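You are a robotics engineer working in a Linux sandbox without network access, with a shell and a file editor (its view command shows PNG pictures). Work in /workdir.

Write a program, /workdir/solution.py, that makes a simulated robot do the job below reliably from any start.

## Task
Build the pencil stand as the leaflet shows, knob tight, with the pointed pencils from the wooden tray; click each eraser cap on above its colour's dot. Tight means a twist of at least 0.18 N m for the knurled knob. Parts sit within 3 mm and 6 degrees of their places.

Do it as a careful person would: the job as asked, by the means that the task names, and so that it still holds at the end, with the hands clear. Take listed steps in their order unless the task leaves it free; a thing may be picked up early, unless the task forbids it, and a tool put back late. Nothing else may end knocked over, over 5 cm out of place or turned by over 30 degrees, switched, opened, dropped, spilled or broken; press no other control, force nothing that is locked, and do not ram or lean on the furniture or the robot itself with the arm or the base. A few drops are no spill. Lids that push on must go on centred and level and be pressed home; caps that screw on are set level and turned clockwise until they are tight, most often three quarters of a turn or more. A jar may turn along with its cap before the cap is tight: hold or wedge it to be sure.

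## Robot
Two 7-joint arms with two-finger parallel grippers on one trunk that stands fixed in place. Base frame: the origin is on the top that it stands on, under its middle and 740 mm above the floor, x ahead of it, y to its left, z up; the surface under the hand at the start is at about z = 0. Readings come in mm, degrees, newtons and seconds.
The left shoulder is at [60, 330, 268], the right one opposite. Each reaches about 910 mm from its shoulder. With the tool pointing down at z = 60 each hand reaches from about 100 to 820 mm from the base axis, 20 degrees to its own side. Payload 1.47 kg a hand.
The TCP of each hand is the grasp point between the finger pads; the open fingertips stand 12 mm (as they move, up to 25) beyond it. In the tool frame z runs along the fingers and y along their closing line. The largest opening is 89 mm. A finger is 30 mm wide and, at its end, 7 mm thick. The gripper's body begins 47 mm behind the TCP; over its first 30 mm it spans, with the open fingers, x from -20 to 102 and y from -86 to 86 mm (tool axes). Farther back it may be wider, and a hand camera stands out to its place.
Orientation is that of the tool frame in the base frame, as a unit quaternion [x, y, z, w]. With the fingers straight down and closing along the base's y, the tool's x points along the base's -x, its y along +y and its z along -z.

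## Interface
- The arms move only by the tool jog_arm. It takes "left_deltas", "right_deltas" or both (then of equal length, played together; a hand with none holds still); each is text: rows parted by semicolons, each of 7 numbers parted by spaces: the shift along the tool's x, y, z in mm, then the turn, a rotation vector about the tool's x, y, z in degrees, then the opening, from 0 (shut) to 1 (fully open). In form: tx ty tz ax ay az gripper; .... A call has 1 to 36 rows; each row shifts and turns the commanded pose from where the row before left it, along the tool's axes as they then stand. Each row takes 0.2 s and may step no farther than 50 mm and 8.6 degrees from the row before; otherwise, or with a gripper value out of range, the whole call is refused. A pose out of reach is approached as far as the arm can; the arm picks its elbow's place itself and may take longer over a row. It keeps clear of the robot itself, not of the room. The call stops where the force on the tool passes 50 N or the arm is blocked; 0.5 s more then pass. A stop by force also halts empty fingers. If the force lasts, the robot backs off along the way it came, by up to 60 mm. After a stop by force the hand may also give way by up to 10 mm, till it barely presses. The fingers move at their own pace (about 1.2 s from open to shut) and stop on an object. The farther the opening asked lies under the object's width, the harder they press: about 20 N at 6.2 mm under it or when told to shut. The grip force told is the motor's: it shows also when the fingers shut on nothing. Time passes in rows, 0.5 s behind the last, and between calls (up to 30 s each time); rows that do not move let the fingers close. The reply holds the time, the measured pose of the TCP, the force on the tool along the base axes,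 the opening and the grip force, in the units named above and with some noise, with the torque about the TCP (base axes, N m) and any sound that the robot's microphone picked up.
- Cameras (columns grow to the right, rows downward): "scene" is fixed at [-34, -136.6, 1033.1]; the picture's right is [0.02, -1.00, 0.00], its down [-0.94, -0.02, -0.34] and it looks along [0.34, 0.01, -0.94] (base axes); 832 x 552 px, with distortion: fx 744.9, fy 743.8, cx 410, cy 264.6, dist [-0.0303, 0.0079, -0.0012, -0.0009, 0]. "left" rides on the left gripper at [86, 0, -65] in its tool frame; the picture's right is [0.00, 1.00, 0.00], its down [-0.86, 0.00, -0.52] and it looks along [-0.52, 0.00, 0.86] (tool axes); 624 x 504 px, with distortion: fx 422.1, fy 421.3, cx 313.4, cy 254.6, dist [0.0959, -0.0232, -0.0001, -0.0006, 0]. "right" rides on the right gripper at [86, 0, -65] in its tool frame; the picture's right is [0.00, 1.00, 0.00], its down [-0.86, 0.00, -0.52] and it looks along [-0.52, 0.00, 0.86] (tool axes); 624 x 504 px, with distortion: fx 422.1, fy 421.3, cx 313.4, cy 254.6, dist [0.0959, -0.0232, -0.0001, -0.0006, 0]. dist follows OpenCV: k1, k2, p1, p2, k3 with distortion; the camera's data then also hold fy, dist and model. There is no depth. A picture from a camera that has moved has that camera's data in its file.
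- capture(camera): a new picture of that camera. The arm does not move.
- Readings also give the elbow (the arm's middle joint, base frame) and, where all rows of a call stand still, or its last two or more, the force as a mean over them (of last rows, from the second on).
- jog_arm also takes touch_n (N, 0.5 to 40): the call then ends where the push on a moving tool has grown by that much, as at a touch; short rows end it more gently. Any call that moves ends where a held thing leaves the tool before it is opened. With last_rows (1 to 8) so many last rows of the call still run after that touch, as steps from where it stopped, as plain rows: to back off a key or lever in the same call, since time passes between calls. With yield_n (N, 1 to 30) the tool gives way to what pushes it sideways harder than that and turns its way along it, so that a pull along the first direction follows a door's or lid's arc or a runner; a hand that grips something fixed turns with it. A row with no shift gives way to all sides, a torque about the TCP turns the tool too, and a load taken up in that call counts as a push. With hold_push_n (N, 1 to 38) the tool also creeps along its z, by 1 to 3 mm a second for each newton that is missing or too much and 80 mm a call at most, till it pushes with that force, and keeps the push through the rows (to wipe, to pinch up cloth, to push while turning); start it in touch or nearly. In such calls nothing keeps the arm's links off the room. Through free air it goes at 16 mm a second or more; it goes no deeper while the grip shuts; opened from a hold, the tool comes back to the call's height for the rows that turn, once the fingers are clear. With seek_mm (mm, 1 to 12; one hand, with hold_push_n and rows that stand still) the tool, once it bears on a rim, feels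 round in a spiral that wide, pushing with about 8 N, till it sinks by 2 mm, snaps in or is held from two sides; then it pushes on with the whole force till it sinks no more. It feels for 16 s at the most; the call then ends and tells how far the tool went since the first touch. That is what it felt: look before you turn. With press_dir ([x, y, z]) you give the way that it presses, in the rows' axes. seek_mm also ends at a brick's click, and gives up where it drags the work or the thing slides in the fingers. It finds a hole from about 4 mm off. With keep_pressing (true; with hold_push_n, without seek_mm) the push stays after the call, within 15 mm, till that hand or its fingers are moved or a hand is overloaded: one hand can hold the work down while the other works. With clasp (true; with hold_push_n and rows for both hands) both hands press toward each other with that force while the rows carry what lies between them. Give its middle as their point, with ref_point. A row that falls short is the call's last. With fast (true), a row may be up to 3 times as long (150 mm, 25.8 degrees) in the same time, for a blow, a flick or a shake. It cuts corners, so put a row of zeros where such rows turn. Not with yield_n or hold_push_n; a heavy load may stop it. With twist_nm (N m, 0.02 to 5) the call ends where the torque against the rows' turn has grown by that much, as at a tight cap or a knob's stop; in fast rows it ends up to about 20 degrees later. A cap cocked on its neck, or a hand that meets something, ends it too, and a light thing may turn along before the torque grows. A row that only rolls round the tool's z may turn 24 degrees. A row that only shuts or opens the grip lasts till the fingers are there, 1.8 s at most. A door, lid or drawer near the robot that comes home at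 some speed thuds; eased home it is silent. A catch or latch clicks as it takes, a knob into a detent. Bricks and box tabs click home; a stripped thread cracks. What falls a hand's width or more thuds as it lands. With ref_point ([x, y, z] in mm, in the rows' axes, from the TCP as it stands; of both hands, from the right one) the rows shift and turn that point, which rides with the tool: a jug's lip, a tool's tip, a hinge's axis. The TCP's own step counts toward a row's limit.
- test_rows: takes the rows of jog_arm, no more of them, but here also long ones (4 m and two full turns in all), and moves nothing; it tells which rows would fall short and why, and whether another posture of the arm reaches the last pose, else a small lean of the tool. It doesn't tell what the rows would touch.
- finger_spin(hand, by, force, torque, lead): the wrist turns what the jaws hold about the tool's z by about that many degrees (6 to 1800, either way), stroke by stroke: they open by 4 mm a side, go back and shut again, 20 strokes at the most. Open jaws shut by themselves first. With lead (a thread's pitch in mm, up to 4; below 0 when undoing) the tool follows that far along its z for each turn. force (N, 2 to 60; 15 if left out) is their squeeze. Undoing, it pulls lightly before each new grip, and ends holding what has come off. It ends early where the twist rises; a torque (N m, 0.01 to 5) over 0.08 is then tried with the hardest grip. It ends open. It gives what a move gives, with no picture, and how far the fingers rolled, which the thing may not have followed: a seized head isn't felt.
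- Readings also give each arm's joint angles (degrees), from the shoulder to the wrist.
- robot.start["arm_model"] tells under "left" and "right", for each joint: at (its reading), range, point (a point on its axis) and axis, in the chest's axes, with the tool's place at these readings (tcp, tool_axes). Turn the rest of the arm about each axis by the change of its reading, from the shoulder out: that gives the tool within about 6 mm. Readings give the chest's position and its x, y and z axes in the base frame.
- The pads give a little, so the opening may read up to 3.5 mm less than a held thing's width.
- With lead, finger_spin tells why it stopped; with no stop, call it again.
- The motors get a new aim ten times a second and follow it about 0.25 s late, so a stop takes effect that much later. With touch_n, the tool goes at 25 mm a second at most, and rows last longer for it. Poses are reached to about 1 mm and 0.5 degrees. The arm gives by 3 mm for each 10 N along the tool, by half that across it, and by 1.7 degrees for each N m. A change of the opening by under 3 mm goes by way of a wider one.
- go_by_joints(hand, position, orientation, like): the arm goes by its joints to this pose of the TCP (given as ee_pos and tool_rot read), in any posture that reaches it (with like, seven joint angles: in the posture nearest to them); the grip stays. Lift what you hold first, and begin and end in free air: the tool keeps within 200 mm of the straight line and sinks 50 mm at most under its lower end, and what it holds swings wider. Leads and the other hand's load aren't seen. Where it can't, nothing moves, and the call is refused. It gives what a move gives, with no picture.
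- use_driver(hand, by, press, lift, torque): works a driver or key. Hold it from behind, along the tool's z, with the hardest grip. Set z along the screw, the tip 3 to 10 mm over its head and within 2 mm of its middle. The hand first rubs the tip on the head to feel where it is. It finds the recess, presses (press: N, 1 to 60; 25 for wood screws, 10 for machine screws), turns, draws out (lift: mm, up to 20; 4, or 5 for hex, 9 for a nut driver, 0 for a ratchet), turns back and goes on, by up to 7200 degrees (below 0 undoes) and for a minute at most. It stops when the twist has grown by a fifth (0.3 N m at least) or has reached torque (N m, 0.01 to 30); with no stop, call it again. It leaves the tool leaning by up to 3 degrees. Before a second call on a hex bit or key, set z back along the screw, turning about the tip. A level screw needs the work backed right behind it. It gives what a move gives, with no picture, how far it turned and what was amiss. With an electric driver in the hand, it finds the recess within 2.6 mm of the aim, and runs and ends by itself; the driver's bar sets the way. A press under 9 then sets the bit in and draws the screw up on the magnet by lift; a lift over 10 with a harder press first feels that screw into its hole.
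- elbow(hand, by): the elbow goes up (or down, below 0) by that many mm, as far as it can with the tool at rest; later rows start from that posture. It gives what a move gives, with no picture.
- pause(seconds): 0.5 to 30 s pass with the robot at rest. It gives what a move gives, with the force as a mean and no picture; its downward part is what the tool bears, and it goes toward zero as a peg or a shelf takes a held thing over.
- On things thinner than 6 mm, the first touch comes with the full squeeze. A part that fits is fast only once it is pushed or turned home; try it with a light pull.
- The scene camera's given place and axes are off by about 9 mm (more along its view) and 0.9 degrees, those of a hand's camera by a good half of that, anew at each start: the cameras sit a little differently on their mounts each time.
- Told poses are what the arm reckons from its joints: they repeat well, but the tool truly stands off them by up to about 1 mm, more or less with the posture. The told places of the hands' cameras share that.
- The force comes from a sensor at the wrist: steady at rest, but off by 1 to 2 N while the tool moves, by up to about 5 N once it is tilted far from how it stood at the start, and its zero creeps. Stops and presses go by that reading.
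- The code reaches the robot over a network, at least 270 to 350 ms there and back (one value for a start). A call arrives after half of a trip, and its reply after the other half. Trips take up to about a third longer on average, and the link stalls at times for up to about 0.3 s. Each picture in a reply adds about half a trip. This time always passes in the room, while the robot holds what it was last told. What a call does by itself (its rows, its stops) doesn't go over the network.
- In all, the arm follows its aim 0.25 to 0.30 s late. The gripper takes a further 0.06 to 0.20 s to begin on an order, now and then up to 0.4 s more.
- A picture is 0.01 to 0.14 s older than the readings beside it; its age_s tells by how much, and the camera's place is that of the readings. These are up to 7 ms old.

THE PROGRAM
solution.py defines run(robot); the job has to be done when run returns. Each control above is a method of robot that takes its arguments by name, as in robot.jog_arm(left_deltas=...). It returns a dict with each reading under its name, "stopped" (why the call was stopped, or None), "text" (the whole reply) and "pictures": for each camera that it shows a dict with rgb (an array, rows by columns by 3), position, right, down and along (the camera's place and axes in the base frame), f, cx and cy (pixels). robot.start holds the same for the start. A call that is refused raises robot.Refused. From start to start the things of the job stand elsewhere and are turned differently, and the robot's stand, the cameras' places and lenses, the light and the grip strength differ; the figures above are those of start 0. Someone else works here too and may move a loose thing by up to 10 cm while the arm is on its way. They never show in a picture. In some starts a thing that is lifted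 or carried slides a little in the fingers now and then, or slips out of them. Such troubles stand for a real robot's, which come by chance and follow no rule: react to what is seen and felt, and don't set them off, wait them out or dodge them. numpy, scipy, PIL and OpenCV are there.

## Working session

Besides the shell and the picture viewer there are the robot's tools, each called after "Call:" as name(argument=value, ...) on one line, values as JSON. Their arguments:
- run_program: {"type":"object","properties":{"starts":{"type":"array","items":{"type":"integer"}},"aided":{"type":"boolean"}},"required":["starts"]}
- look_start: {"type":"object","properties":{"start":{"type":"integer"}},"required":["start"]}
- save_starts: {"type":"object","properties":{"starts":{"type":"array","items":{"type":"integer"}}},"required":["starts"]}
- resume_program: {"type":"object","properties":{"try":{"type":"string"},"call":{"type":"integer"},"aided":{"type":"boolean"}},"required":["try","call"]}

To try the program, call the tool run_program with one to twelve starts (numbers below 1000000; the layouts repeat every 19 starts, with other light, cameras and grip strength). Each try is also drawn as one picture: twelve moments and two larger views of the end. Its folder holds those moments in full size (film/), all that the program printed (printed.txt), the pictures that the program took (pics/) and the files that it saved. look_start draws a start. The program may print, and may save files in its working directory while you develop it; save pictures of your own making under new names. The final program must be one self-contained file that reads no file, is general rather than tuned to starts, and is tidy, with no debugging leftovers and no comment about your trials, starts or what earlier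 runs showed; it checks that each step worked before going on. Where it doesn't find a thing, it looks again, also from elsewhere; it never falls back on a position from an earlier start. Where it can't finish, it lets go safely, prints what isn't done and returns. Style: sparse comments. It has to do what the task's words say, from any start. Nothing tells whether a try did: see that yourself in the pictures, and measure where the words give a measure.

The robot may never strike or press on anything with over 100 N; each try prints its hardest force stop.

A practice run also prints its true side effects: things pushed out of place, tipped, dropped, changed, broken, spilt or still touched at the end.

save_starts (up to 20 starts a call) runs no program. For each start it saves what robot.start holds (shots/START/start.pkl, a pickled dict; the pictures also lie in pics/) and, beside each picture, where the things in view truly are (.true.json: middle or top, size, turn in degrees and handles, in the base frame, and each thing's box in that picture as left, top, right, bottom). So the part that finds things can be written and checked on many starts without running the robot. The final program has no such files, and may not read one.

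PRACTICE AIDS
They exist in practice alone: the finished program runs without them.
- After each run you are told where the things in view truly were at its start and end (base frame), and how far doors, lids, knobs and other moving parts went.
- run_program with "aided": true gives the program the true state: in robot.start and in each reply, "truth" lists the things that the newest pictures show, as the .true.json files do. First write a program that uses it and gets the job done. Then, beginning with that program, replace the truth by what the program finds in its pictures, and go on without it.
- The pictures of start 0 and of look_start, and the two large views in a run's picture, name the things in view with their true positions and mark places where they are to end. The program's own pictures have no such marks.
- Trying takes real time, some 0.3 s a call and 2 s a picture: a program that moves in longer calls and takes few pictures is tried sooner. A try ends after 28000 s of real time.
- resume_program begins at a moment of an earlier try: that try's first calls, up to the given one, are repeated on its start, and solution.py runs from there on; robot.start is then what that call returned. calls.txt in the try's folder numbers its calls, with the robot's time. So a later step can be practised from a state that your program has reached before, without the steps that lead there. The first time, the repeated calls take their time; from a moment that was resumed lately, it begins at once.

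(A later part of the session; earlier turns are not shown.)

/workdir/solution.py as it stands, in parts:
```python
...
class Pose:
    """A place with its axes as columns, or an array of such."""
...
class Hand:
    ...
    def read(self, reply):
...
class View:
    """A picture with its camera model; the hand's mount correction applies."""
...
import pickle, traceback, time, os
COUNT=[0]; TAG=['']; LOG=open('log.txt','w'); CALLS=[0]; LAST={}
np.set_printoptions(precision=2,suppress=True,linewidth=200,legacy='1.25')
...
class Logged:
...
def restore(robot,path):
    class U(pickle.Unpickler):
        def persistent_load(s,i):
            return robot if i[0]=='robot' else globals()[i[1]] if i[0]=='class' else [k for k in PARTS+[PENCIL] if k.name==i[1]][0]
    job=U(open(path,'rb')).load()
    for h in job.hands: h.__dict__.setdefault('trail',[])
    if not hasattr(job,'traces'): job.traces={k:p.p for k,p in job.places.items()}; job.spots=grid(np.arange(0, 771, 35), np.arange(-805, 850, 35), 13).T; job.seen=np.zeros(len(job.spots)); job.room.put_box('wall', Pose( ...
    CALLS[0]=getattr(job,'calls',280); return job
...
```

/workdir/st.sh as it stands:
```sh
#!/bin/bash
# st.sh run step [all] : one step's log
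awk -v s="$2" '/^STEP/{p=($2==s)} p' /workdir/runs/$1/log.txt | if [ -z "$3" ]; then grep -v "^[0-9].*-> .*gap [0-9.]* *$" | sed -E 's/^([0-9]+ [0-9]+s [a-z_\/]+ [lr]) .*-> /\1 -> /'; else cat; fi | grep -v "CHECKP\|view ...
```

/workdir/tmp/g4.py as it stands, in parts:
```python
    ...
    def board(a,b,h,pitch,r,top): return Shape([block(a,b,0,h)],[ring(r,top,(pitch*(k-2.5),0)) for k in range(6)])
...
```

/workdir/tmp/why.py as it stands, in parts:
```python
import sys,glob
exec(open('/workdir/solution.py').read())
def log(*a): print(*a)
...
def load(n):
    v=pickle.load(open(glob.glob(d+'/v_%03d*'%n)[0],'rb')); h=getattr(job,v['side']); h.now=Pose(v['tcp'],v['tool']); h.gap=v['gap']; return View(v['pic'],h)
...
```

```bash
cd /workdir; ./st.sh 050_start19019 1 | head -70; echo ......; ./st.sh 050_start19021 19 | head -60
```

```text
STEP 1 socket disc real 367 cpu 57
 # sight socket disc 1 0.8 (([285.49, 70.05, 0. ]), 0.0)
 # refined socket disc [285.42 69.74 13.31] 29.83 0.0 0.91
 # plan ('right', 'Seat', 0.7)
 # refined socket disc [285.04 69.74 13.66] 29.99 0.0 0.71
 # gripped 33.9 34 [0.25 -0.46 -0.22]
 # in hand [0. -0.17 -0.26] shift 0.23 support 0.6 33.9
 # in hand [0.77 -0.64 0.06] shift 2.16 support 0.38 33.9
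 # PUT DOWN [195. 54.65 14. ] 0.0
94 201s put_down/slide r -> [197.6, 57.0, 62.1] F [-0.9, 0.5, 1.6] Tz 0.06 gap 33.9 stopped in row 16 (right hand): TOUCH
 # sight socket disc 1 0.36 (([184.83, 61.05, 0. ]), 0.0)
 # sight socket disc 1 0.44 (([189.97, 56.02, 0. ]), 0.0)
 # refined socket disc [189.51 57.38 14.58] 41.42 0.0 0.37
 # plan ('right', 'Seat', 0.7)
 # refined socket disc [189.69 57.56 14.92] 42.19 0.0 0.16
 # spot socket disc 1 0.24 (([182.08, 54.6 , 14. ]), 0.0)
 # spot socket disc 1 0.89 (([188.47, 58.48, 14. ]), 0.0)
 # sight socket disc 1 0.42 (([183.39, 59.77, 0. ]), 0.0)
 # sight socket disc 1 0.38 (([189.86, 61.15, 0. ]), 0.0)
 # spot socket disc 0 0.0 None
 # spot socket disc 0 0.0 None
 # spot socket disc 0 0.0 None
 # spot socket disc 0 0.0 None
 # spot socket disc 0 0.0 None
 # spot socket disc 0 0.0 None
 # spot socket disc 0 0.0 None
 # spot socket disc 0 0.0 None
 # spot socket disc 0 0.0 None
 # spot socket disc 0 0.0 None
 # spot socket disc 0 0.0 None
 # spot socket disc 0 0.0 None
 # spot socket disc 0 0.0 None
 # spot socket disc 0 0.0 None
 # spot socket disc 0 0.0 None
 # spot socket disc 0 0.0 None
 # spot socket disc 0 0.0 None
 # spot socket disc 0 0.0 None
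 # spot socket disc 0 0.0 None
 # spot socket disc 0 0.0 None
 # spot socket disc 0 0.0 None
 # spot socket disc 0 0.0 None
 # spot socket disc 0 0.0 None
 # spot socket disc 0 0.0 None
 # spot socket disc 0 0.0 None
 # spot socket disc 0 0.0 None
 # spot socket disc 0 0.0 None
 # spot socket disc 1 0.11 (([199.22, 29.25, 14. ]), 0.0)
 # spot socket disc 0 0.0 None
 # spot socket disc 0 0.0 None
 # spot socket disc 0 0.0 None
 # spot socket disc 0 0.0 None
 # spot socket disc 0 0.0 None
 # spot socket disc 0 0.0 None
 # spot socket disc 0 0.0 None
 # spot socket disc 0 0.0 None
 # spot socket disc 0 0.0 None
 # spot socket disc 0 0.0 None
 # spot socket disc 1 0.12 (([199.22, 29.25, 14. ]), 0.0)
Traceback (most recent call last):
 File "solution.py", line 1960, in logged
 try: step(*a)
 ~~~~^^^^
 File "solution.py", line 1727, in stack
 self.mount(kind, Seat(self, z * UP, np.arange(0, 360, kind.period or 15), STUD_TOP - z, ["post"]), insert)
 ~~~~~~~~~~^^^^^^^^^^^^^^^^^^^^^^^^^^^^^^^^^^^^^^^^^^^^^^^^^^^^^^^^^^^^^^^^^^^^^^^^^^^^^^^^^^^^^^^^^^^^^^^^
 File "solution.py", line 1615, in mount
 plan = self.take(kind, seat)
 File "solution.py", line 1551, in take
 plan, pose = self.approach(kind, seat)
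 ~~~~~~~~~~~~~^^^^^^^^^^^^
......
STEP 19 pink cap real 1395 cpu 125
 # top 0.72 0.92 [2.08 3.08 190. ] 19.14 0.41
 # sight pink cap 1 0.78 (([428.53, 420.99, 0. ]), 0.0)
 # refined pink cap [428.8 420.77 13.29] 91.63 0.0 0.66
 # plan ('left', 'Seat', 18.9)
 # sight pink cap 2 0.66 (([435.87, 420.55, 10. ]), 0.0)
 # refined pink cap [427.35 421.45 11.83] 92.45 0.0 0.32
626 1251s grip/slide l -> [427.4, 421.4, 35.0] F [0.2, 0.4, 0.4] Tz -0.01 gap 28.1 stopped in row 9 (left hand): TOUCH
 # sight pink cap 1 0.69 (([435.41, 412.74, 0. ]), 0.0)
 # refined pink cap [435.36 412.61 13.05] 87.26 0.0 0.7
 # plan ('left', 'Seat', 25.7)
 # sight pink cap 2 0.65 (([438.33, 419.62, 10. ]), 0.0)
 # refined pink cap [435.19 412.24 12.6 ] 88.54 0.0 0.29
 # spot pink cap 1 0.0 None
 # spot pink cap 1 0.65 (([439.64, 415.01, 13. ]), 0.0)
 # sight pink cap 1 0.84 (([430.97, 416.09, 0. ]), 0.0)
 # refined pink cap [431.61 416.61 13.3 ] 94.79 0.0 0.94
 # plan ('left', 'Seat', 27.4)
 # sight pink cap 2 0.73 (([438.64, 419.6 , 10. ]), 0.0)
 # refined pink cap [431.8 416.7 13.53] 95.73 0.0 0.18
 # spot pink cap 0 0.0 None
 # spot pink cap 2 0.06 (([368.47, 628.06, 13. ]), 0.0)
 # spot pink cap 2 0.06 (([371.19, 565.54, 6.18]), 109.0)
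 # spot pink cap 0 0.0 None
 # spot pink cap 2 0.03 (([370.98, 628.06, 13. ]), 0.0)
 # spot pink cap 1 0.0 None
 # spot pink cap 0 0.0 None
 # spot pink cap 0 0.0 None
 # spot pink cap 0 0.0 None
 # spot pink cap 0 0.0 None
 # spot pink cap 0 0.0 None
 # spot pink cap 3 0.03 (([375.86, 574.2 , 6.4 ]), 89.99999999999999)
 # spot pink cap 0 0.0 None
 # spot pink cap 0 0.0 None
 # spot pink cap 1 0.05 (([378.2 , 553.54, 13. ]), 0.0)
 # spot pink cap 0 0.0 None
 # spot pink cap 0 0.0 None
 # spot pink cap 0 0.0 None
 # spot pink cap 0 0.0 None
 # spot pink cap 0 0.0 None
 # spot pink cap 0 0.0 None
 # spot pink cap 0 0.0 None
 # spot pink cap 0 0.0 None
 # spot pink cap 0 0.0 None
 # spot pink cap 4 0.06 (([378.2 , 560.36, 6.4 ]), 89.99999999999999)
 # spot pink cap 0 0.0 None
 # spot pink cap 0 0.0 None
 # spot pink cap 1 0.02 (([378.43, 551.55, 6.4 ]), 89.99999999999999)
 # spot pink cap 1 0.05 (([373.66, 562.54, 6.18]), 109.0)
 # spot pink cap 0 0.0 None
 # spot pink cap 0 0.0 None
 # spot pink cap 0 0.0 None
 # spot pink cap 0 0.0 None
 # spot pink cap 0 0.0 None
 # spot pink cap 0 0.0 None
 # spot pink cap 0 0.0 None
 # spot pink cap 0 0.0 None
 # spot pink cap 0 0.0 None
 # spot pink cap 0 0.0 None
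 # spot pink cap 0 0.0 None
```

```bash
cd /workdir; ./st.sh 050_start19029 19 | head -100
```

```text
STEP 19 pink cap real 1455 cpu 112
 # top 0.77 0.87 [2.22 -0. 190. ] 18.7 0.42
 # sight pink cap 1 0.6 (([519.7 , 151.65, 6.3 ]), 89.99999999999999)
 # refined pink cap [507.29 155.28 6.26] -104.16 90.0 0.84
 # plan ('right', 'Seat', 28.9)
 # sight pink cap 2 0.63 (([495.81, 155.22, 10.42]), 109.0)
 # refined pink cap [507.39 155.69 5.78] -103.77 90.0 0.38
 # gripped 12.4 12.8 [0.2 -0.91 -0.02]
 # in hand [0.48 -0.68 -1.47] shift 1.64 support 0.59 12.4
 # in hand [-1.39 -0.15 0.77] shift 0.61 support 0.5 12.4
 # top 0.56 0.8 [4.58 -0.21 190. ] 17.1 0.32
 # lowered [0. 0. 0.] [1.52 0.1 -4.73] True False
 # in hand [-0.24 -0.24 -0.1 ] shift 0.82 support 0.54 12.4
 # top 0.59 0.88 [5.7 2.2 190. ] 16.99 0.31
672 1359s lower/slide r -> [264.3, -109.8, 208.7] F [1.0, -0.9, 0.4] Tz -0.04 gap 12.4 stopped in row 11 (right hand): TOUCH
 # lowered [0. 0. 0.] [0.66 0.61 0.93] False False
 # check pink cap [3.23 -4.13 -0.42] 1.25 support 0.49 colour 0.0
 # check pink cap [0.61 5.62 -0.95] 0.6 support 0.3 colour 0.0
 # check pink cap [5.48 6.8 0.38] 3.91 support 0.38 colour 0.0
 # spot pink cap 0 0.0 None
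 # spot pink cap 1 0.89 (([309.66, -143.84, 20.5 ]), 89.99999999999999)
 # sight pink cap 1 0.0 (([329.47, -157.36, 10.42]), 109.0)
 # spot pink cap 3 0.24 (([167.59, 194.25, 6.3 ]), 89.99999999999999)
 # spot pink cap 2 0.86 (([310.89, -145.31, 6.4 ]), 89.99999999999999)
 # sight pink cap 1 0.0 (([322.04, -170.09, 10.42]), 109.0)
 # spot pink cap 2 0.45 (([369.97, -42.37, 20.5 ]), 89.99999999999999)
 # sight pink cap 1 0.0 (([373.85, -38.28, 6.4 ]), 89.99999999999999)
 # spot pink cap 0 0.0 None
 # spot pink cap 1 0.02 (([367.06, -168.56, 13. ]), 0.0)
 # spot pink cap 0 0.0 None
 # spot pink cap 1 0.12 (([311.14, -118.35, 6.4 ]), 89.99999999999999)
 # spot pink cap 2 0.12 (([311.14, -118.35, 6.4 ]), 89.99999999999999)
 # spot pink cap 1 0.06 (([371.51, 374.37, 13. ]), 0.0)
 # spot pink cap 1 0.15 (([274.58, -118.21, 6.18]), 109.0)
 # spot pink cap 0 0.0 None
 # spot pink cap 0 0.0 None
 # spot pink cap 1 0.12 (([280.43, -166.75, 20.4 ]), 89.99999999999999)
 # spot pink cap 5 0.12 (([280.43, -166.75, 20.4 ]), 89.99999999999999)
 # spot pink cap 0 0.0 None
 # spot pink cap 0 0.0 None
 # spot pink cap 0 0.0 None
 # spot pink cap 0 0.0 None
 # spot pink cap 0 0.0 None
 # spot pink cap 0 0.0 None
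 # spot pink cap 0 0.0 None
 # spot pink cap 0 0.0 None
 # spot pink cap 0 0.0 None
 # spot pink cap 0 0.0 None
 # spot pink cap 0 0.0 None
 # spot pink cap 0 0.0 None
 # spot pink cap 5 0.12 (([280.43, -166.75, 20.4 ]), 89.99999999999999)
 # spot pink cap 0 0.0 None
 # spot pink cap 0 0.0 None
 # spot pink cap 0 0.0 None
 # spot pink cap 0 0.0 None
 # spot pink cap 0 0.0 None
 # spot pink cap 0 0.0 None
 # spot pink cap 0 0.0 None
 # spot pink cap 0 0.0 None
 # spot pink cap 0 0.0 None
 # spot pink cap 1 0.0 None
 # spot pink cap 0 0.0 None
 # spot pink cap 0 0.0 None
 # spot pink cap 0 0.0 None
 # spot pink cap 0 0.0 None
 # spot pink cap 1 0.12 (([279.94, -167.66, 20.4 ]), 89.99999999999999)
 # spot pink cap 0 0.0 None
 # spot pink cap 6 0.12 (([280.43, -166.75, 20.4 ]), 89.99999999999999)
Traceback (most recent call last):
 File "solution.py", line 1960, in logged
 try: step(*a)
 ~~~~^^^^
 File "solution.py", line 1831, in click_cap
 self.mount(kind, Seat(self, place, spins, CAP_DEPTH, [f"{kind.tone} pencil"], 12.0 * (spins % 180 != 0)), insert)
 ~~~~~~~~~~^^^^^^^^^^^^^^^^^^^^^^^^^^^^^^^^^^^^^^^^^^^^^^^^^^^^^^^^^^^^^^^^^^^^^^^^^^^^^^^^^^^^^^^^^^^^^^^^^^^^^^^
 File "solution.py", line 1615, in mount
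 plan = self.take(kind, seat)
 File "solution.py", line 1551, in take
 plan, pose = self.approach(kind, seat)
 ~~~~~~~~~~~~~^^^^^^^^^^^^
 File "solution.py", line 1485, in approach
 pose = self.locate(kind)
 File "solution.py", line 1290, in locate
 raise Trouble(f"the {kind.name} wasn't found")
<run_path>.Trouble: the pink cap wasn't found
 # top 0.75 0.9 [-3.52 2.25 190. ] 18.92 0.5
 # spot pink cap 6 0.12 (([280.43, -166.75, 20.4 ]), 89.99999999999999)
 # spot pink cap 1 0.0 None
 # spot pink cap 1 0.0 None
 # spot pink cap 1 0.0 None
 # spot pink cap 9 0.25 (([267.95, -131.47, 20.4 ]), 89.99999999999999)
 # spot pink cap 9 0.25 (([267.95, -131.47, 20.4 ]), 89.99999999999999)
 # spot pink cap 9 0.25 (([267.95, -131.47, 20.4 ]), 89.99999999999999)
 # spot pink cap 0 0.0 None
 # spot pink cap 0 0.0 None
 # spot pink cap 1 0.0 None
 # spot pink cap 0 0.0 None
 # spot pink cap 0 0.0 None
 # spot pink cap 0 0.0 None
 # spot pink cap 0 0.0 None
```

```bash
cd /workdir; cat > tmp/sheet.py <<'EOF'
import sys,glob,pickle,cv2,numpy as np
d='/workdir/runs/'+sys.argv[1]; ims=[]
for n in sys.argv[2:]:
    f=glob.glob(d+'/v_%03d*'%int(n))[0]; v=pickle.load(open(f,'rb')); im=v['pic']['rgb'][...,::-1].copy()
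    cv2.putText(im,f.split('/')[-1],(5,20),0,0.6,(0,255,255),2); ims.append(im)
while len(ims)%3: ims.append(0*ims[0])
cv2.imwrite('/workdir/tmp/a.png',np.vstack([np.hstack(ims[i:i+3]) for i in range(0,len(ims),3)]))
EOF
awk '/^STEP 1 /,/^STEP 2 /' runs/050_start19019/log.txt | head -60 | cut -c1-220
```

```text
STEP 1 socket disc real 367 cpu 57
73 164s go/swing r [342.9, -177.6, 227.2] [28, -26, 0, 142, 0, 68, -140] -> [343.1, -177.9, 226.9] F [0.3, 0.3, -0.2] Tz -0.01 gap 89.0 
74 166s go/swing r [220.5, 33.3, 155.2] [69, -13, 0, 146, -11, 39, -133] -> [220.9, 32.8, 155.6] F [0.8, 0.5, -0.2] Tz 0.0 gap 89.0 
   view 18 look_at call 76
  # sight socket disc 1 0.8 (array([285.49,  70.05,   0.  ]), 0.0)
  # refined socket disc [285.42  69.74  13.31] 29.83 0.0 0.91
  # plan ('right', 'Seat', 0.7)
77 170s approach/set_fingers r {2x[0 0 0 0 0 0 0.55]} -> [220.7, 32.8, 155.6] F [1.2, 0.5, -0.4] Tz 0.01 gap 48.6 
78 173s go/swing r [264.0, 61.3, 135.6] [64, 11, 1, 117, -5, 65, -67] -> [264.0, 61.0, 135.8] F [0.3, 0.4, -0.1] Tz -0.01 gap 48.6 
79 175s go/swing r [286.9, 72.4, 101.6] [60, 36, 0, 88, 0, 91, 0] -> [286.7, 71.5, 101.9] F [-0.8, 0.6, 0.6] Tz 0.07 gap 48.6 
   view 19 approach call 81
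  # refined socket disc [285.04  69.74  13.66] 29.99 0.0 0.71
82 178s grip/slide r {2x[7.28 -0.17 10.56 -0.05 0 -0.07 0.55]} -> [286.6, 71.5, 76.1] F [-0.8, 0.3, 1.0] Tz 0.05 gap 48.6 
83 182s grip/slide r {11x[1.67 -0 2.38 0 0 -0 0.55], touch_n: 5} -> [286.8, 71.8, 43.4] F [-0.9, 0.3, 0.5] Tz 0.05 gap 48.6 
84 183s grip/set_fingers r {2x[0 0 0 0 0 0 0]} -> [286.8, 71.9, 43.7] F [-1.0, 0.1, 0.9] Tz 0.06 gap 33.9 
  # gripped 33.9 34 [ 0.25 -0.46 -0.22]
85 186s take/slide r {3x[-11.09 0 -15.84 0 0 -0 0]} -> [286.0, 72.2, 101.0] F [-0.8, 0.3, -0.5] Tz 0.05 gap 33.9 
   view 20 take call 87
  # in hand [ 0.   -0.17 -0.26] shift 0.23 support 0.6 33.9
88 190s go/swing r [308.1, -12.3, 194.5] [53, 17, 1, 100, -4, 96, -5] -> [308.2, -12.5, 194.4] F [-0.7, 0.3, -0.7] Tz 0.04 gap 33.9 
89 191s go/swing r [321.2, -92.9, 194.0] [47, 8, 0, 113, -7, 93, -11] -> [321.0, -93.6, 194.0] F [-0.8, 0.6, -0.3] Tz 0.05 gap 33.9 
   view 21 mount call 91
  # in hand [ 0.77 -0.64  0.06] shift 2.16 support 0.38 33.9
  # PUT DOWN [195.    54.65  14.  ] 0.0
92 195s go/swing r [337.2, 0.9, 211.7] [56, 12, -1, 104, -9, 87, -10] -> [337.0, 1.0, 211.8] F [-0.3, 0.4, -0.4] Tz 0.02 gap 33.9 
93 197s go/swing r [196.4, 57.1, 102.0] [68, 26, 0, 104, 5, 85, 6] -> [197.2, 56.3, 102.4] F [-0.5, 0.3, -0.5] Tz 0.03 gap 33.9 
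94 201s put_down/slide r {21x[1.67 -0 2.38 0 0 0 0], touch_n: 3} -> [197.6, 57.0, 62.1] F [-0.9, 0.5, 1.6] Tz 0.06 gap 33.9 stopped in row 16 (right hand): TOUCH
95 203s release/set_fingers r {2x[0 0 0 0 0 0 0.47]} -> [196.2, 56.9, 61.0] F [-0.8, 0.6, 1.0] Tz 0.04 gap 42.2 
96 205s release/slide r {3x[-11.03 -0.02 -15.88 0 0 0 0.47]} -> [196.2, 57.1, 119.8] F [-0.7, 0.3, 0.5] Tz 0.04 gap 42.2 
97 207s inspect/set_fingers r {2x[0 0 0 0 0 0 1]} -> [196.4, 57.3, 119.5] F [-0.8, 0.1, 0.4] Tz 0.03 gap 89.0 
98 210s go/swing r [258.7, 17.9, 155.2] [55, -7, 0, 138, 14, 51, 76] -> [258.9, 17.4, 155.2] F [0.4, 0.1, -0.5] Tz -0.01 gap 89.0 
   view 22 look_at call 100
  # sight socket disc 1 0.36 (array([184.83,  61.05,   0.  ]), 0.0)
101 214s go/swing r [221.5, 53.6, 161.4] [67, -6, -2, 135, 8, 50, 14] -> [221.9, 53.6, 161.1] F [0.2, 0.0, -0.3] Tz 0.01 gap 89.0 
102 217s go/swing r [176.4, 86.8, 168.8] [73, -4, 0, 133, 3, 50, -48] -> [176.4, 86.7, 168.3] F [0.6, 0.0, -0.2] Tz 0.0 gap 89.0 
   view 23 look_at call 104
  # sight socket disc 1 0.44 (array([189.97,  56.02,   0.  ]), 0.0)
  # refined socket disc [189.51  57.38  14.58] 41.42 0.0 0.37
  # plan ('right', 'Seat', 0.7)
105 221s approach/set_fingers r {2x[0 0 0 0 0 0 0.55]} -> [176.7, 86.7, 168.4] F [0.7, 0.0, -0.5] Tz 0.0 gap 48.6 
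106 223s go/swing r [190.5, 60.2, 102.8] [72, 26, 0, 103, 0, 85, 0] -> [190.3, 60.5, 103.2] F [-0.7, 0.3, 0.6] Tz 0.05 gap 48.6 
   view 24 approach call 108
  # refined socket disc [189.69  57.56  14.92] 42.19 0.0 0.16
  # spot socket disc 1 0.24 (array([182.08,  54.6 ,  14.  ]), 0.0)
109 229s go/swing r [208.3, 126.6, 345.0] [72, -8, 0, 109, 0, 69, 0] -> [208.5, 127.0, 344.2] F [0.8, 0.2, -0.5] Tz 0.02 gap 48.6 
110 232s survey/set_fingers r {2x[0 0 0 0 0 0 1]} -> [208.8, 126.6, 345.0] F [0.9, 0.4, -0.2] Tz 0.02 gap 89.0 
   view 25 survey call 112
  # spot socket disc 1 0.89 (array([188.47,  58.48,  14.  ]), 0.0)
113 236s go/swing r [262.0, 58.5, 155.2] [58, 3, 0, 125, 11, 58, 52] -> [261.7, 58.2, 155.4] F [-0.1, 0.2, 0.0] Tz 0.0 gap 89.0 
   view 26 look_at call 115
  # sight socket disc 1 0.42 (array([183.39,  59.77,   0.  ]), 0.0)
116 242s go/swing r [198.1, 22.6, 168.8] [70, -11, 0, 139, -2, 55, 146] -> [198.3, 22.7, 169.0] F [0.5, 0.1, 0.1] Tz -0.01 gap 89.0 
   view 27 look_at call 118
  # sight socket disc 1 0.38 (array([189.86,  61.15,   0.  ]), 0.0)
  # spot socket disc 0 0.0 None
119 247s go/swing r [295.0, -6.3, 345.0] [60, -15, 0, 114, -10, 82, 97] -> [295.4, -6.1, 345.2] F [0.6, 0.4, -0.1] Tz -0.01 gap 89.0 
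   view 28 survey call 121
  # spot socket disc 0 0.0 None
122 251s go/swing r [342.1, 58.4, 345.0] [59, 1, 0, 97, -10, 83, 96] -> [342.7, 58.6, 345.0] F [0.7, 0.5, 0.0] Tz -0.02 gap 89.0 
   view 29 survey call 124
```

```bash
cd /workdir; python3 tmp/sheet.py 050_start19019 21 22 23 24 25 26
```

```text
(no output)
```

View /workdir/tmp/a.png

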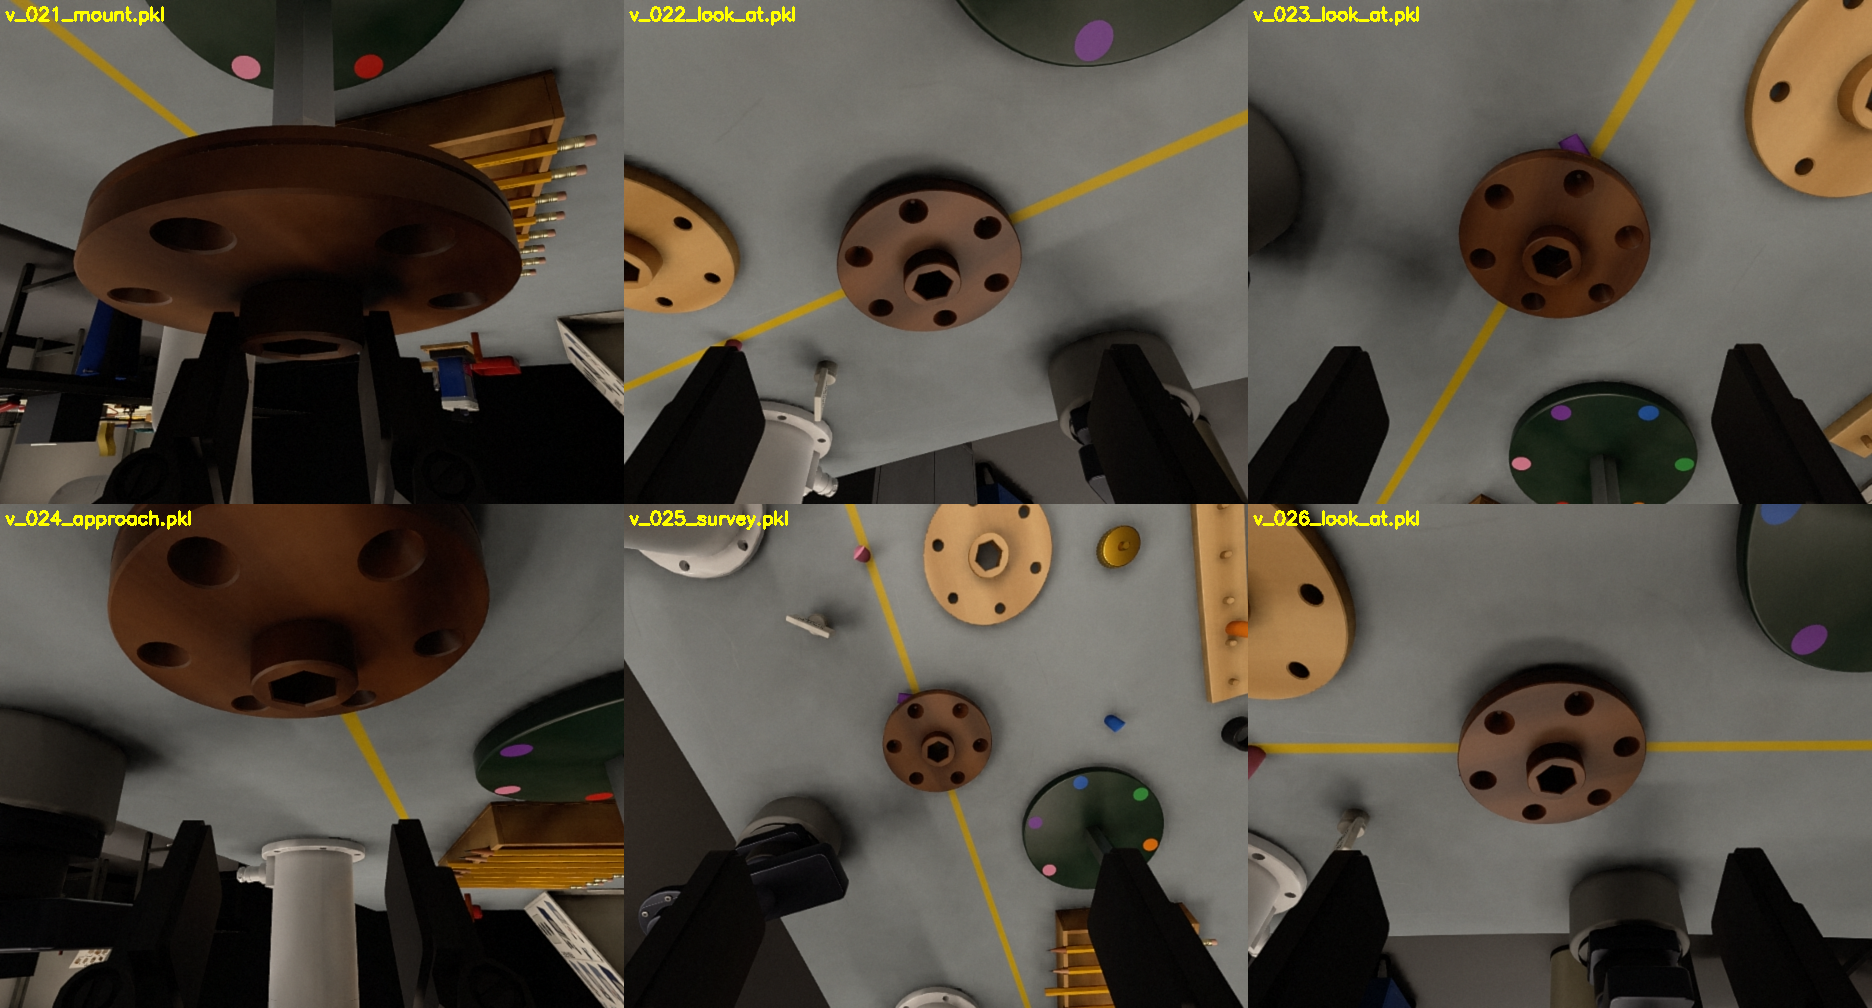

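```bash
cd /workdir; awk '/^STEP 0 /,/^STEP 1 /' runs/050_start19019/log.txt | grep "# " | cut -c1-200; ls runs/050_start19019 | grep -v "^v_\|^cp_"; cat runs/050_start19019/printed.txt | tail -40
```

```text
  # calibrated left [ 0.12 -1.94  7.33 -0.13  0.36 -0.38 -0.46] [319.04 -95.45   0.  ] 89.99 0.94
  # calibrated right [ 3.84 -1.48 -4.31 -0.5  -0.18  0.3  -0.2 ] [319.78 -95.35   0.  ] 89.94 0.95
  # tray 7 1 0.5 [ 299.02 -349.88    0.  ] -12.43
  # tray 8 3 0.54 [ 299.9  -349.55    0.  ] -12.4
  # spot socket disc 4 0.75 (array([284.17,  70.01,  14.  ]), 0.0)
  # spot brass spacer 69 0.81 (array([512.91, 286.58,  13.  ]), 0.0)
  # spot guide disc 5 0.84 (array([284.94, 209.17,  13.  ]), 0.0)
  # spot top collar 49 0.94 (array([483.32, -28.37,  10.  ]), 0.0)
  # spot knob 69 0.84 (array([393.1 , 179.16,  12.5 ]), 0.0)
  # spot sign 91 0.7 (array([117.34, 205.71,  19.4 ]), 0.0)
  # spot red cap 4 0.87 (array([527.26, 175.31,  13.  ]), 0.0)
  # spot orange cap 63 0.75 (array([479.45,  79.23,  23.  ]), 0.0)
  # spot green cap 7 0.9 (array([387.05, 271.1 ,  13.  ]), 0.0)
  # spot blue cap 3 0.91 (array([365.42,  23.91,  13.  ]), 0.0)
  # spot purple cap 1 0.38 (array([192.96, 101.04,  13.  ]), 0.0)
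  # spot pink cap 3 0.71 (array([181.2 , 245.25,  13.  ]), 0.0)
calls.txt
film
film.png
log.txt
pics
printed.txt
rec.pkl
solution.py
Trouble: the socket disc wasn't found.
Trouble: the socket disc wasn't found.
undone ['socket disc']
```

```bash
cd /workdir; awk '/^STEP 19 /,/^STEP 20 /' runs/050_start19021/log.txt | head -60 | cut -c1-220;  awk '/^STEP 0 /,/^STEP 1 /' runs/050_start19021/log.txt | grep "# " | cut -c1-200
```

```text
STEP 19 pink cap real 1395 cpu 125
   view 116 confirm call 615
  # top 0.72 0.92 [  2.08   3.08 190.  ] 19.14 0.41
616 1233s inspect/set_fingers l {2x[0 0 0 0 0 0 1]} -> [279.7, 127.6, 268.4] F [0.7, 0.1, -0.5] Tz 0.0 gap 88.9 
617 1235s go/swing l [363.6, 124.5, 285.2] [29, -27, 2, 135, 6, 65, 57] -> [363.9, 124.5, 285.7] F [0.7, 0.5, -0.5] Tz -0.02 gap 88.9 
618 1238s go/swing l [460.5, 420.2, 108.7] [-12, 6, 0, 129, -3, 55, -10] -> [460.6, 420.5, 108.7] F [1.0, 0.0, -0.7] Tz 0.01 gap 88.9 
   view 117 look_at call 620
  # sight pink cap 1 0.78 (array([428.53, 420.99,   0.  ]), 0.0)
  # refined pink cap [428.8  420.77  13.29] 91.63 0.0 0.66
  # plan ('left', 'Seat', 18.9)
621 1242s approach/set_fingers l {2x[0 0 0 0 0 0 0.31]} -> [460.7, 420.1, 108.8] F [0.8, 0.2, -0.3] Tz 0.01 gap 28.1 
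622 1244s go/swing l [428.8, 420.8, 85.4] [-14, -3, 0, 146, 0, 36, 48] -> [427.9, 420.9, 85.4] F [0.5, 0.0, -0.3] Tz 0.0 gap 28.1 
   view 118 approach call 624
  # sight pink cap 2 0.66 (array([435.87, 420.55,  10.  ]), 0.0)
  # refined pink cap [427.35 421.45  11.83] 92.45 0.0 0.32
625 1248s grip/slide l {2x[-0.05 -0.8 14.73 0 0 -0.41 0.31]} -> [427.0, 421.9, 56.3] F [0.6, -0.1, -0.4] Tz 0.01 gap 28.1 
626 1251s grip/slide l {10x[0 0 3 0 0 -0 0.31], touch_n: 5} -> [427.4, 421.4, 35.0] F [0.2, 0.4, 0.4] Tz -0.01 gap 28.1 stopped in row 9 (left hand): TOUCH
627 1253s grip/slide l {2x[0.08 -0.05 -24.49 -0.02 -0.08 0.03 0.31]} -> [427.8, 421.8, 84.4] F [0.6, 0.1, -0.5] Tz 0.0 gap 28.1 
628 1256s inspect/set_fingers l {2x[0 0 0 0 0 0 1]} -> [427.6, 421.8, 84.2] F [0.6, 0.1, -0.5] Tz 0.0 gap 88.9 
629 1257s go/swing l [439.1, 441.8, 97.6] [-20, 4, 0, 135, 9, 50, 34] -> [439.6, 442.0, 96.7] F [1.0, 0.3, -0.9] Tz -0.03 gap 88.9 
   view 119 look_at call 631
  # sight pink cap 1 0.69 (array([435.41, 412.74,   0.  ]), 0.0)
  # refined pink cap [435.36 412.61  13.05] 87.26 0.0 0.7
  # plan ('left', 'Seat', 25.7)
632 1262s approach/set_fingers l {2x[0 0 0 0 0 0 0.31]} -> [439.7, 442.1, 96.9] F [0.8, 0.3, -0.9] Tz -0.02 gap 28.1 
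633 1265s go/swing l [435.4, 412.6, 85.2] [-12, -2, 0, 146, 0, 36, 90] -> [435.4, 413.2, 84.5] F [0.7, 0.1, -0.4] Tz 0.0 gap 28.1 
   view 120 approach call 635
  # sight pink cap 2 0.65 (array([438.33, 419.62,  10.  ]), 0.0)
  # refined pink cap [435.19 412.24  12.6 ] 88.54 0.0 0.29
  # spot pink cap 1 0.0 None
636 1272s go/swing l [440.5, 453.8, 345.0] [-12, -15, 0, 113, -10, 82, 97] -> [440.3, 454.5, 344.5] F [0.8, -0.1, -0.1] Tz 0.02 gap 28.1 
637 1274s survey/set_fingers l {2x[0 0 0 0 0 0 1]} -> [440.7, 454.3, 344.3] F [0.8, -0.1, -0.4] Tz 0.02 gap 88.9 
   view 121 survey call 639
  # spot pink cap 1 0.65 (array([439.64, 415.01,  13.  ]), 0.0)
640 1279s go/swing l [460.0, 426.8, 98.7] [-15, 8, 0, 129, 4, 54, 13] -> [459.5, 427.0, 98.4] F [1.0, 0.2, -0.7] Tz -0.01 gap 88.9 
   view 122 look_at call 642
  # sight pink cap 1 0.84 (array([430.97, 416.09,   0.  ]), 0.0)
  # refined pink cap [431.61 416.61  13.3 ] 94.79 0.0 0.94
  # plan ('left', 'Seat', 27.4)
643 1283s approach/set_fingers l {2x[0 0 0 0 0 0 0.31]} -> [459.8, 427.1, 98.8] F [1.1, 0.2, -0.6] Tz -0.01 gap 28.1 
644 1286s go/swing l [446.5, 422.5, 91.7] [-12, 3, -3, 138, 2, 45, -51] -> [446.7, 422.4, 92.0] F [0.9, 0.2, -0.6] Tz -0.01 gap 28.1 
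645 1288s go/swing l [431.6, 416.6, 85.5] [-13, -2, 0, 146, 0, 36, -113] -> [431.6, 417.1, 85.6] F [0.8, 0.3, -0.7] Tz 0.0 gap 28.1 
   view 123 approach call 647
  # sight pink cap 2 0.73 (array([438.64, 419.6 ,  10.  ]), 0.0)
  # refined pink cap [431.8  416.7   13.53] 95.73 0.0 0.18
  # spot pink cap 0 0.0 None
648 1294s go/swing l [460.1, 330.2, 345.0] [-6, -15, 0, 113, 10, 82, -97] -> [459.8, 330.3, 345.3] F [0.7, 0.5, 0.1] Tz -0.02 gap 28.1 
649 1296s survey/set_fingers l {2x[0 0 0 0 0 0 1]} -> [459.8, 330.2, 344.7] F [0.8, 0.5, -0.6] Tz -0.02 gap 88.9 
   view 124 survey call 651
  # spot pink cap 2 0.06 (array([368.47, 628.06,  13.  ]), 0.0)
652 1300s go/swing l [360.1, 330.2, 345.0] [-8, -34, 0, 129, 10, 87, -99] -> [361.1, 329.6, 344.6] F [0.8, 0.6, -0.4] Tz -0.02 gap 88.9 
   view 125 survey call 654
  # spot pink cap 2 0.06 (array([371.19, 565.54,   6.18]), 109.0)
655 1305s go/swing l [440.5, 453.8, 345.0] [-36, -11, 0, 113, 29, 88, -111] -> [440.4, 453.5, 345.2] F [0.1, 1.2, -1.1] Tz -0.03 gap 88.9 
   view 126 survey call 657
  # spot pink cap 0 0.0 None
  # spot pink cap 2 0.03 (array([370.98, 628.06,  13.  ]), 0.0)
658 1312s go/swing l [448.4, 48.1, 345.0] [15, 8, 0, 98, 44, 95, -116] -> [449.0, 49.5, 345.2] F [0.7, 1.2, -0.8] Tz 0.03 gap 88.9 
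   view 127 survey call 660
  # spot pink cap 1 0.0 None
  # calibrated left [ 4.24 -0.08  1.72 -0.   -0.13 -0.14 -0.58] [320.29 104.89   0.  ] 90.09 0.88
  # calibrated right [-2.15 -2.13 -3.07  0.07 -0.21  0.88 -0.74] [320.17 104.88   0.  ] 89.57 0.92
  # tray 8 3 0.49 [ 245.05 -141.95    0.  ] -11.42
  # tray 8 3 0.47 [ 245.46 -141.47    0.  ] -11.85
  # spot socket disc 7 0.75 (array([285.26, 269.98,  14.  ]), 0.0)
  # spot brass spacer 62 0.78 (array([454.07, -16.79,  13.  ]), 0.0)
  # spot guide disc 5 0.84 (array([323.79, 416.83,  13.  ]), 0.0)
  # spot top collar 66 0.7 (array([594.55, 411.52,  10.  ]), 0.0)
  # spot knob 62 0.71 (array([397.5 , -21.43,  12.5 ]), 0.0)
  # spot sign 93 0.77 (array([140.16, 110.48,  19.4 ]), 0.0)
  # spot red cap 5 0.83 (array([423.41, 167.78,  13.  ]), 0.0)
  # spot orange cap 73 0.71 (array([506.61, 396.32,  13.  ]), 0.0)
  # spot green cap 15 0.57 (array([482.42, 166.12,  13.  ]), 0.0)
  # spot blue cap 3 0.84 (array([101.35, 423.42,  13.  ]), 0.0)
  # spot purple cap 1 0.66 (array([377.31, 279.11,  13.  ]), 0.0)
  # spot pink cap 5 0.52 (array([436.98, 420.2 ,  23.  ]), 0.0)
```

```bash
cd /workdir; python3 tmp/sheet.py 050_start19021 117 118 119 120 121 122; cat > tmp/load.py <<'EOF'
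import sys,glob
exec(open('/workdir/solution.py').read().replace("LOG=open('log.txt','w')","LOG=sys.stdout"))
def log(*a): print(*a)
def get(run,cp):
    global job,d
    d='/workdir/runs/'+run
    job=restore(Logged.__new__(Logged),f'{d}/cp_{cp}.pkl'); return job
def load(n):
    v=pickle.load(open(glob.glob(d+'/v_%03d*'%n)[0],'rb')); h=getattr(job,v['side']); h.now=Pose(v['tcp'],v['tool']); h.gap=v['gap']; h.q=v['q']; return View(v['pic'],h)
EOF
cat > tmp/t1.py <<'EOF'
exec(open('/workdir/tmp/load.py').read())
get('050_start19021',19); print(job.board and (job.board.p,job.board.yaw), job.places.keys(), [(k.name,p.p) for k,p in job.places.items()])
get('050_start19021',1); print(job.board and (job.board.p,job.board.yaw), [(k.name,p.p) for k,p in job.places.items()])
EOF
python3 tmp/t1.py
```

```text
(array([438.64, 335.33,   0.  ]), 93.22807447536614) dict_keys([<__main__.Kind object at 0x7f08f4188050>]) [('pink cap', array([436.98, 420.2 ,  10.  ]))]
(array([438.64, 335.33,   0.  ]), 93.22807447536614) [('socket disc', array([285.26, 269.98,   0.  ])), ('brass spacer', array([454.07, -16.79,   0.  ])), ('guide disc', array([323.79, 416.83,   0.  ])), ('top collar', array([594.55, 411.52,   0.  ])), ('knob', array([397.5 , -21.43,   0.  ])), ('sign', array([140.16, 110.48,   0.  ])), ('red cap', array([423.41, 167.78,   0.  ])), ('orange cap', array([506.61, 396.32,   0.  ])), ('green cap', array([482.42, 166.12,   0.  ])), ('blue cap', array([101.35, 423.42,   0.  ])), ('purple cap', array([377.31, 279.11,   0.  ])), ('pink cap', array([436.98, 420.2 ,  10.  ]))]
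```

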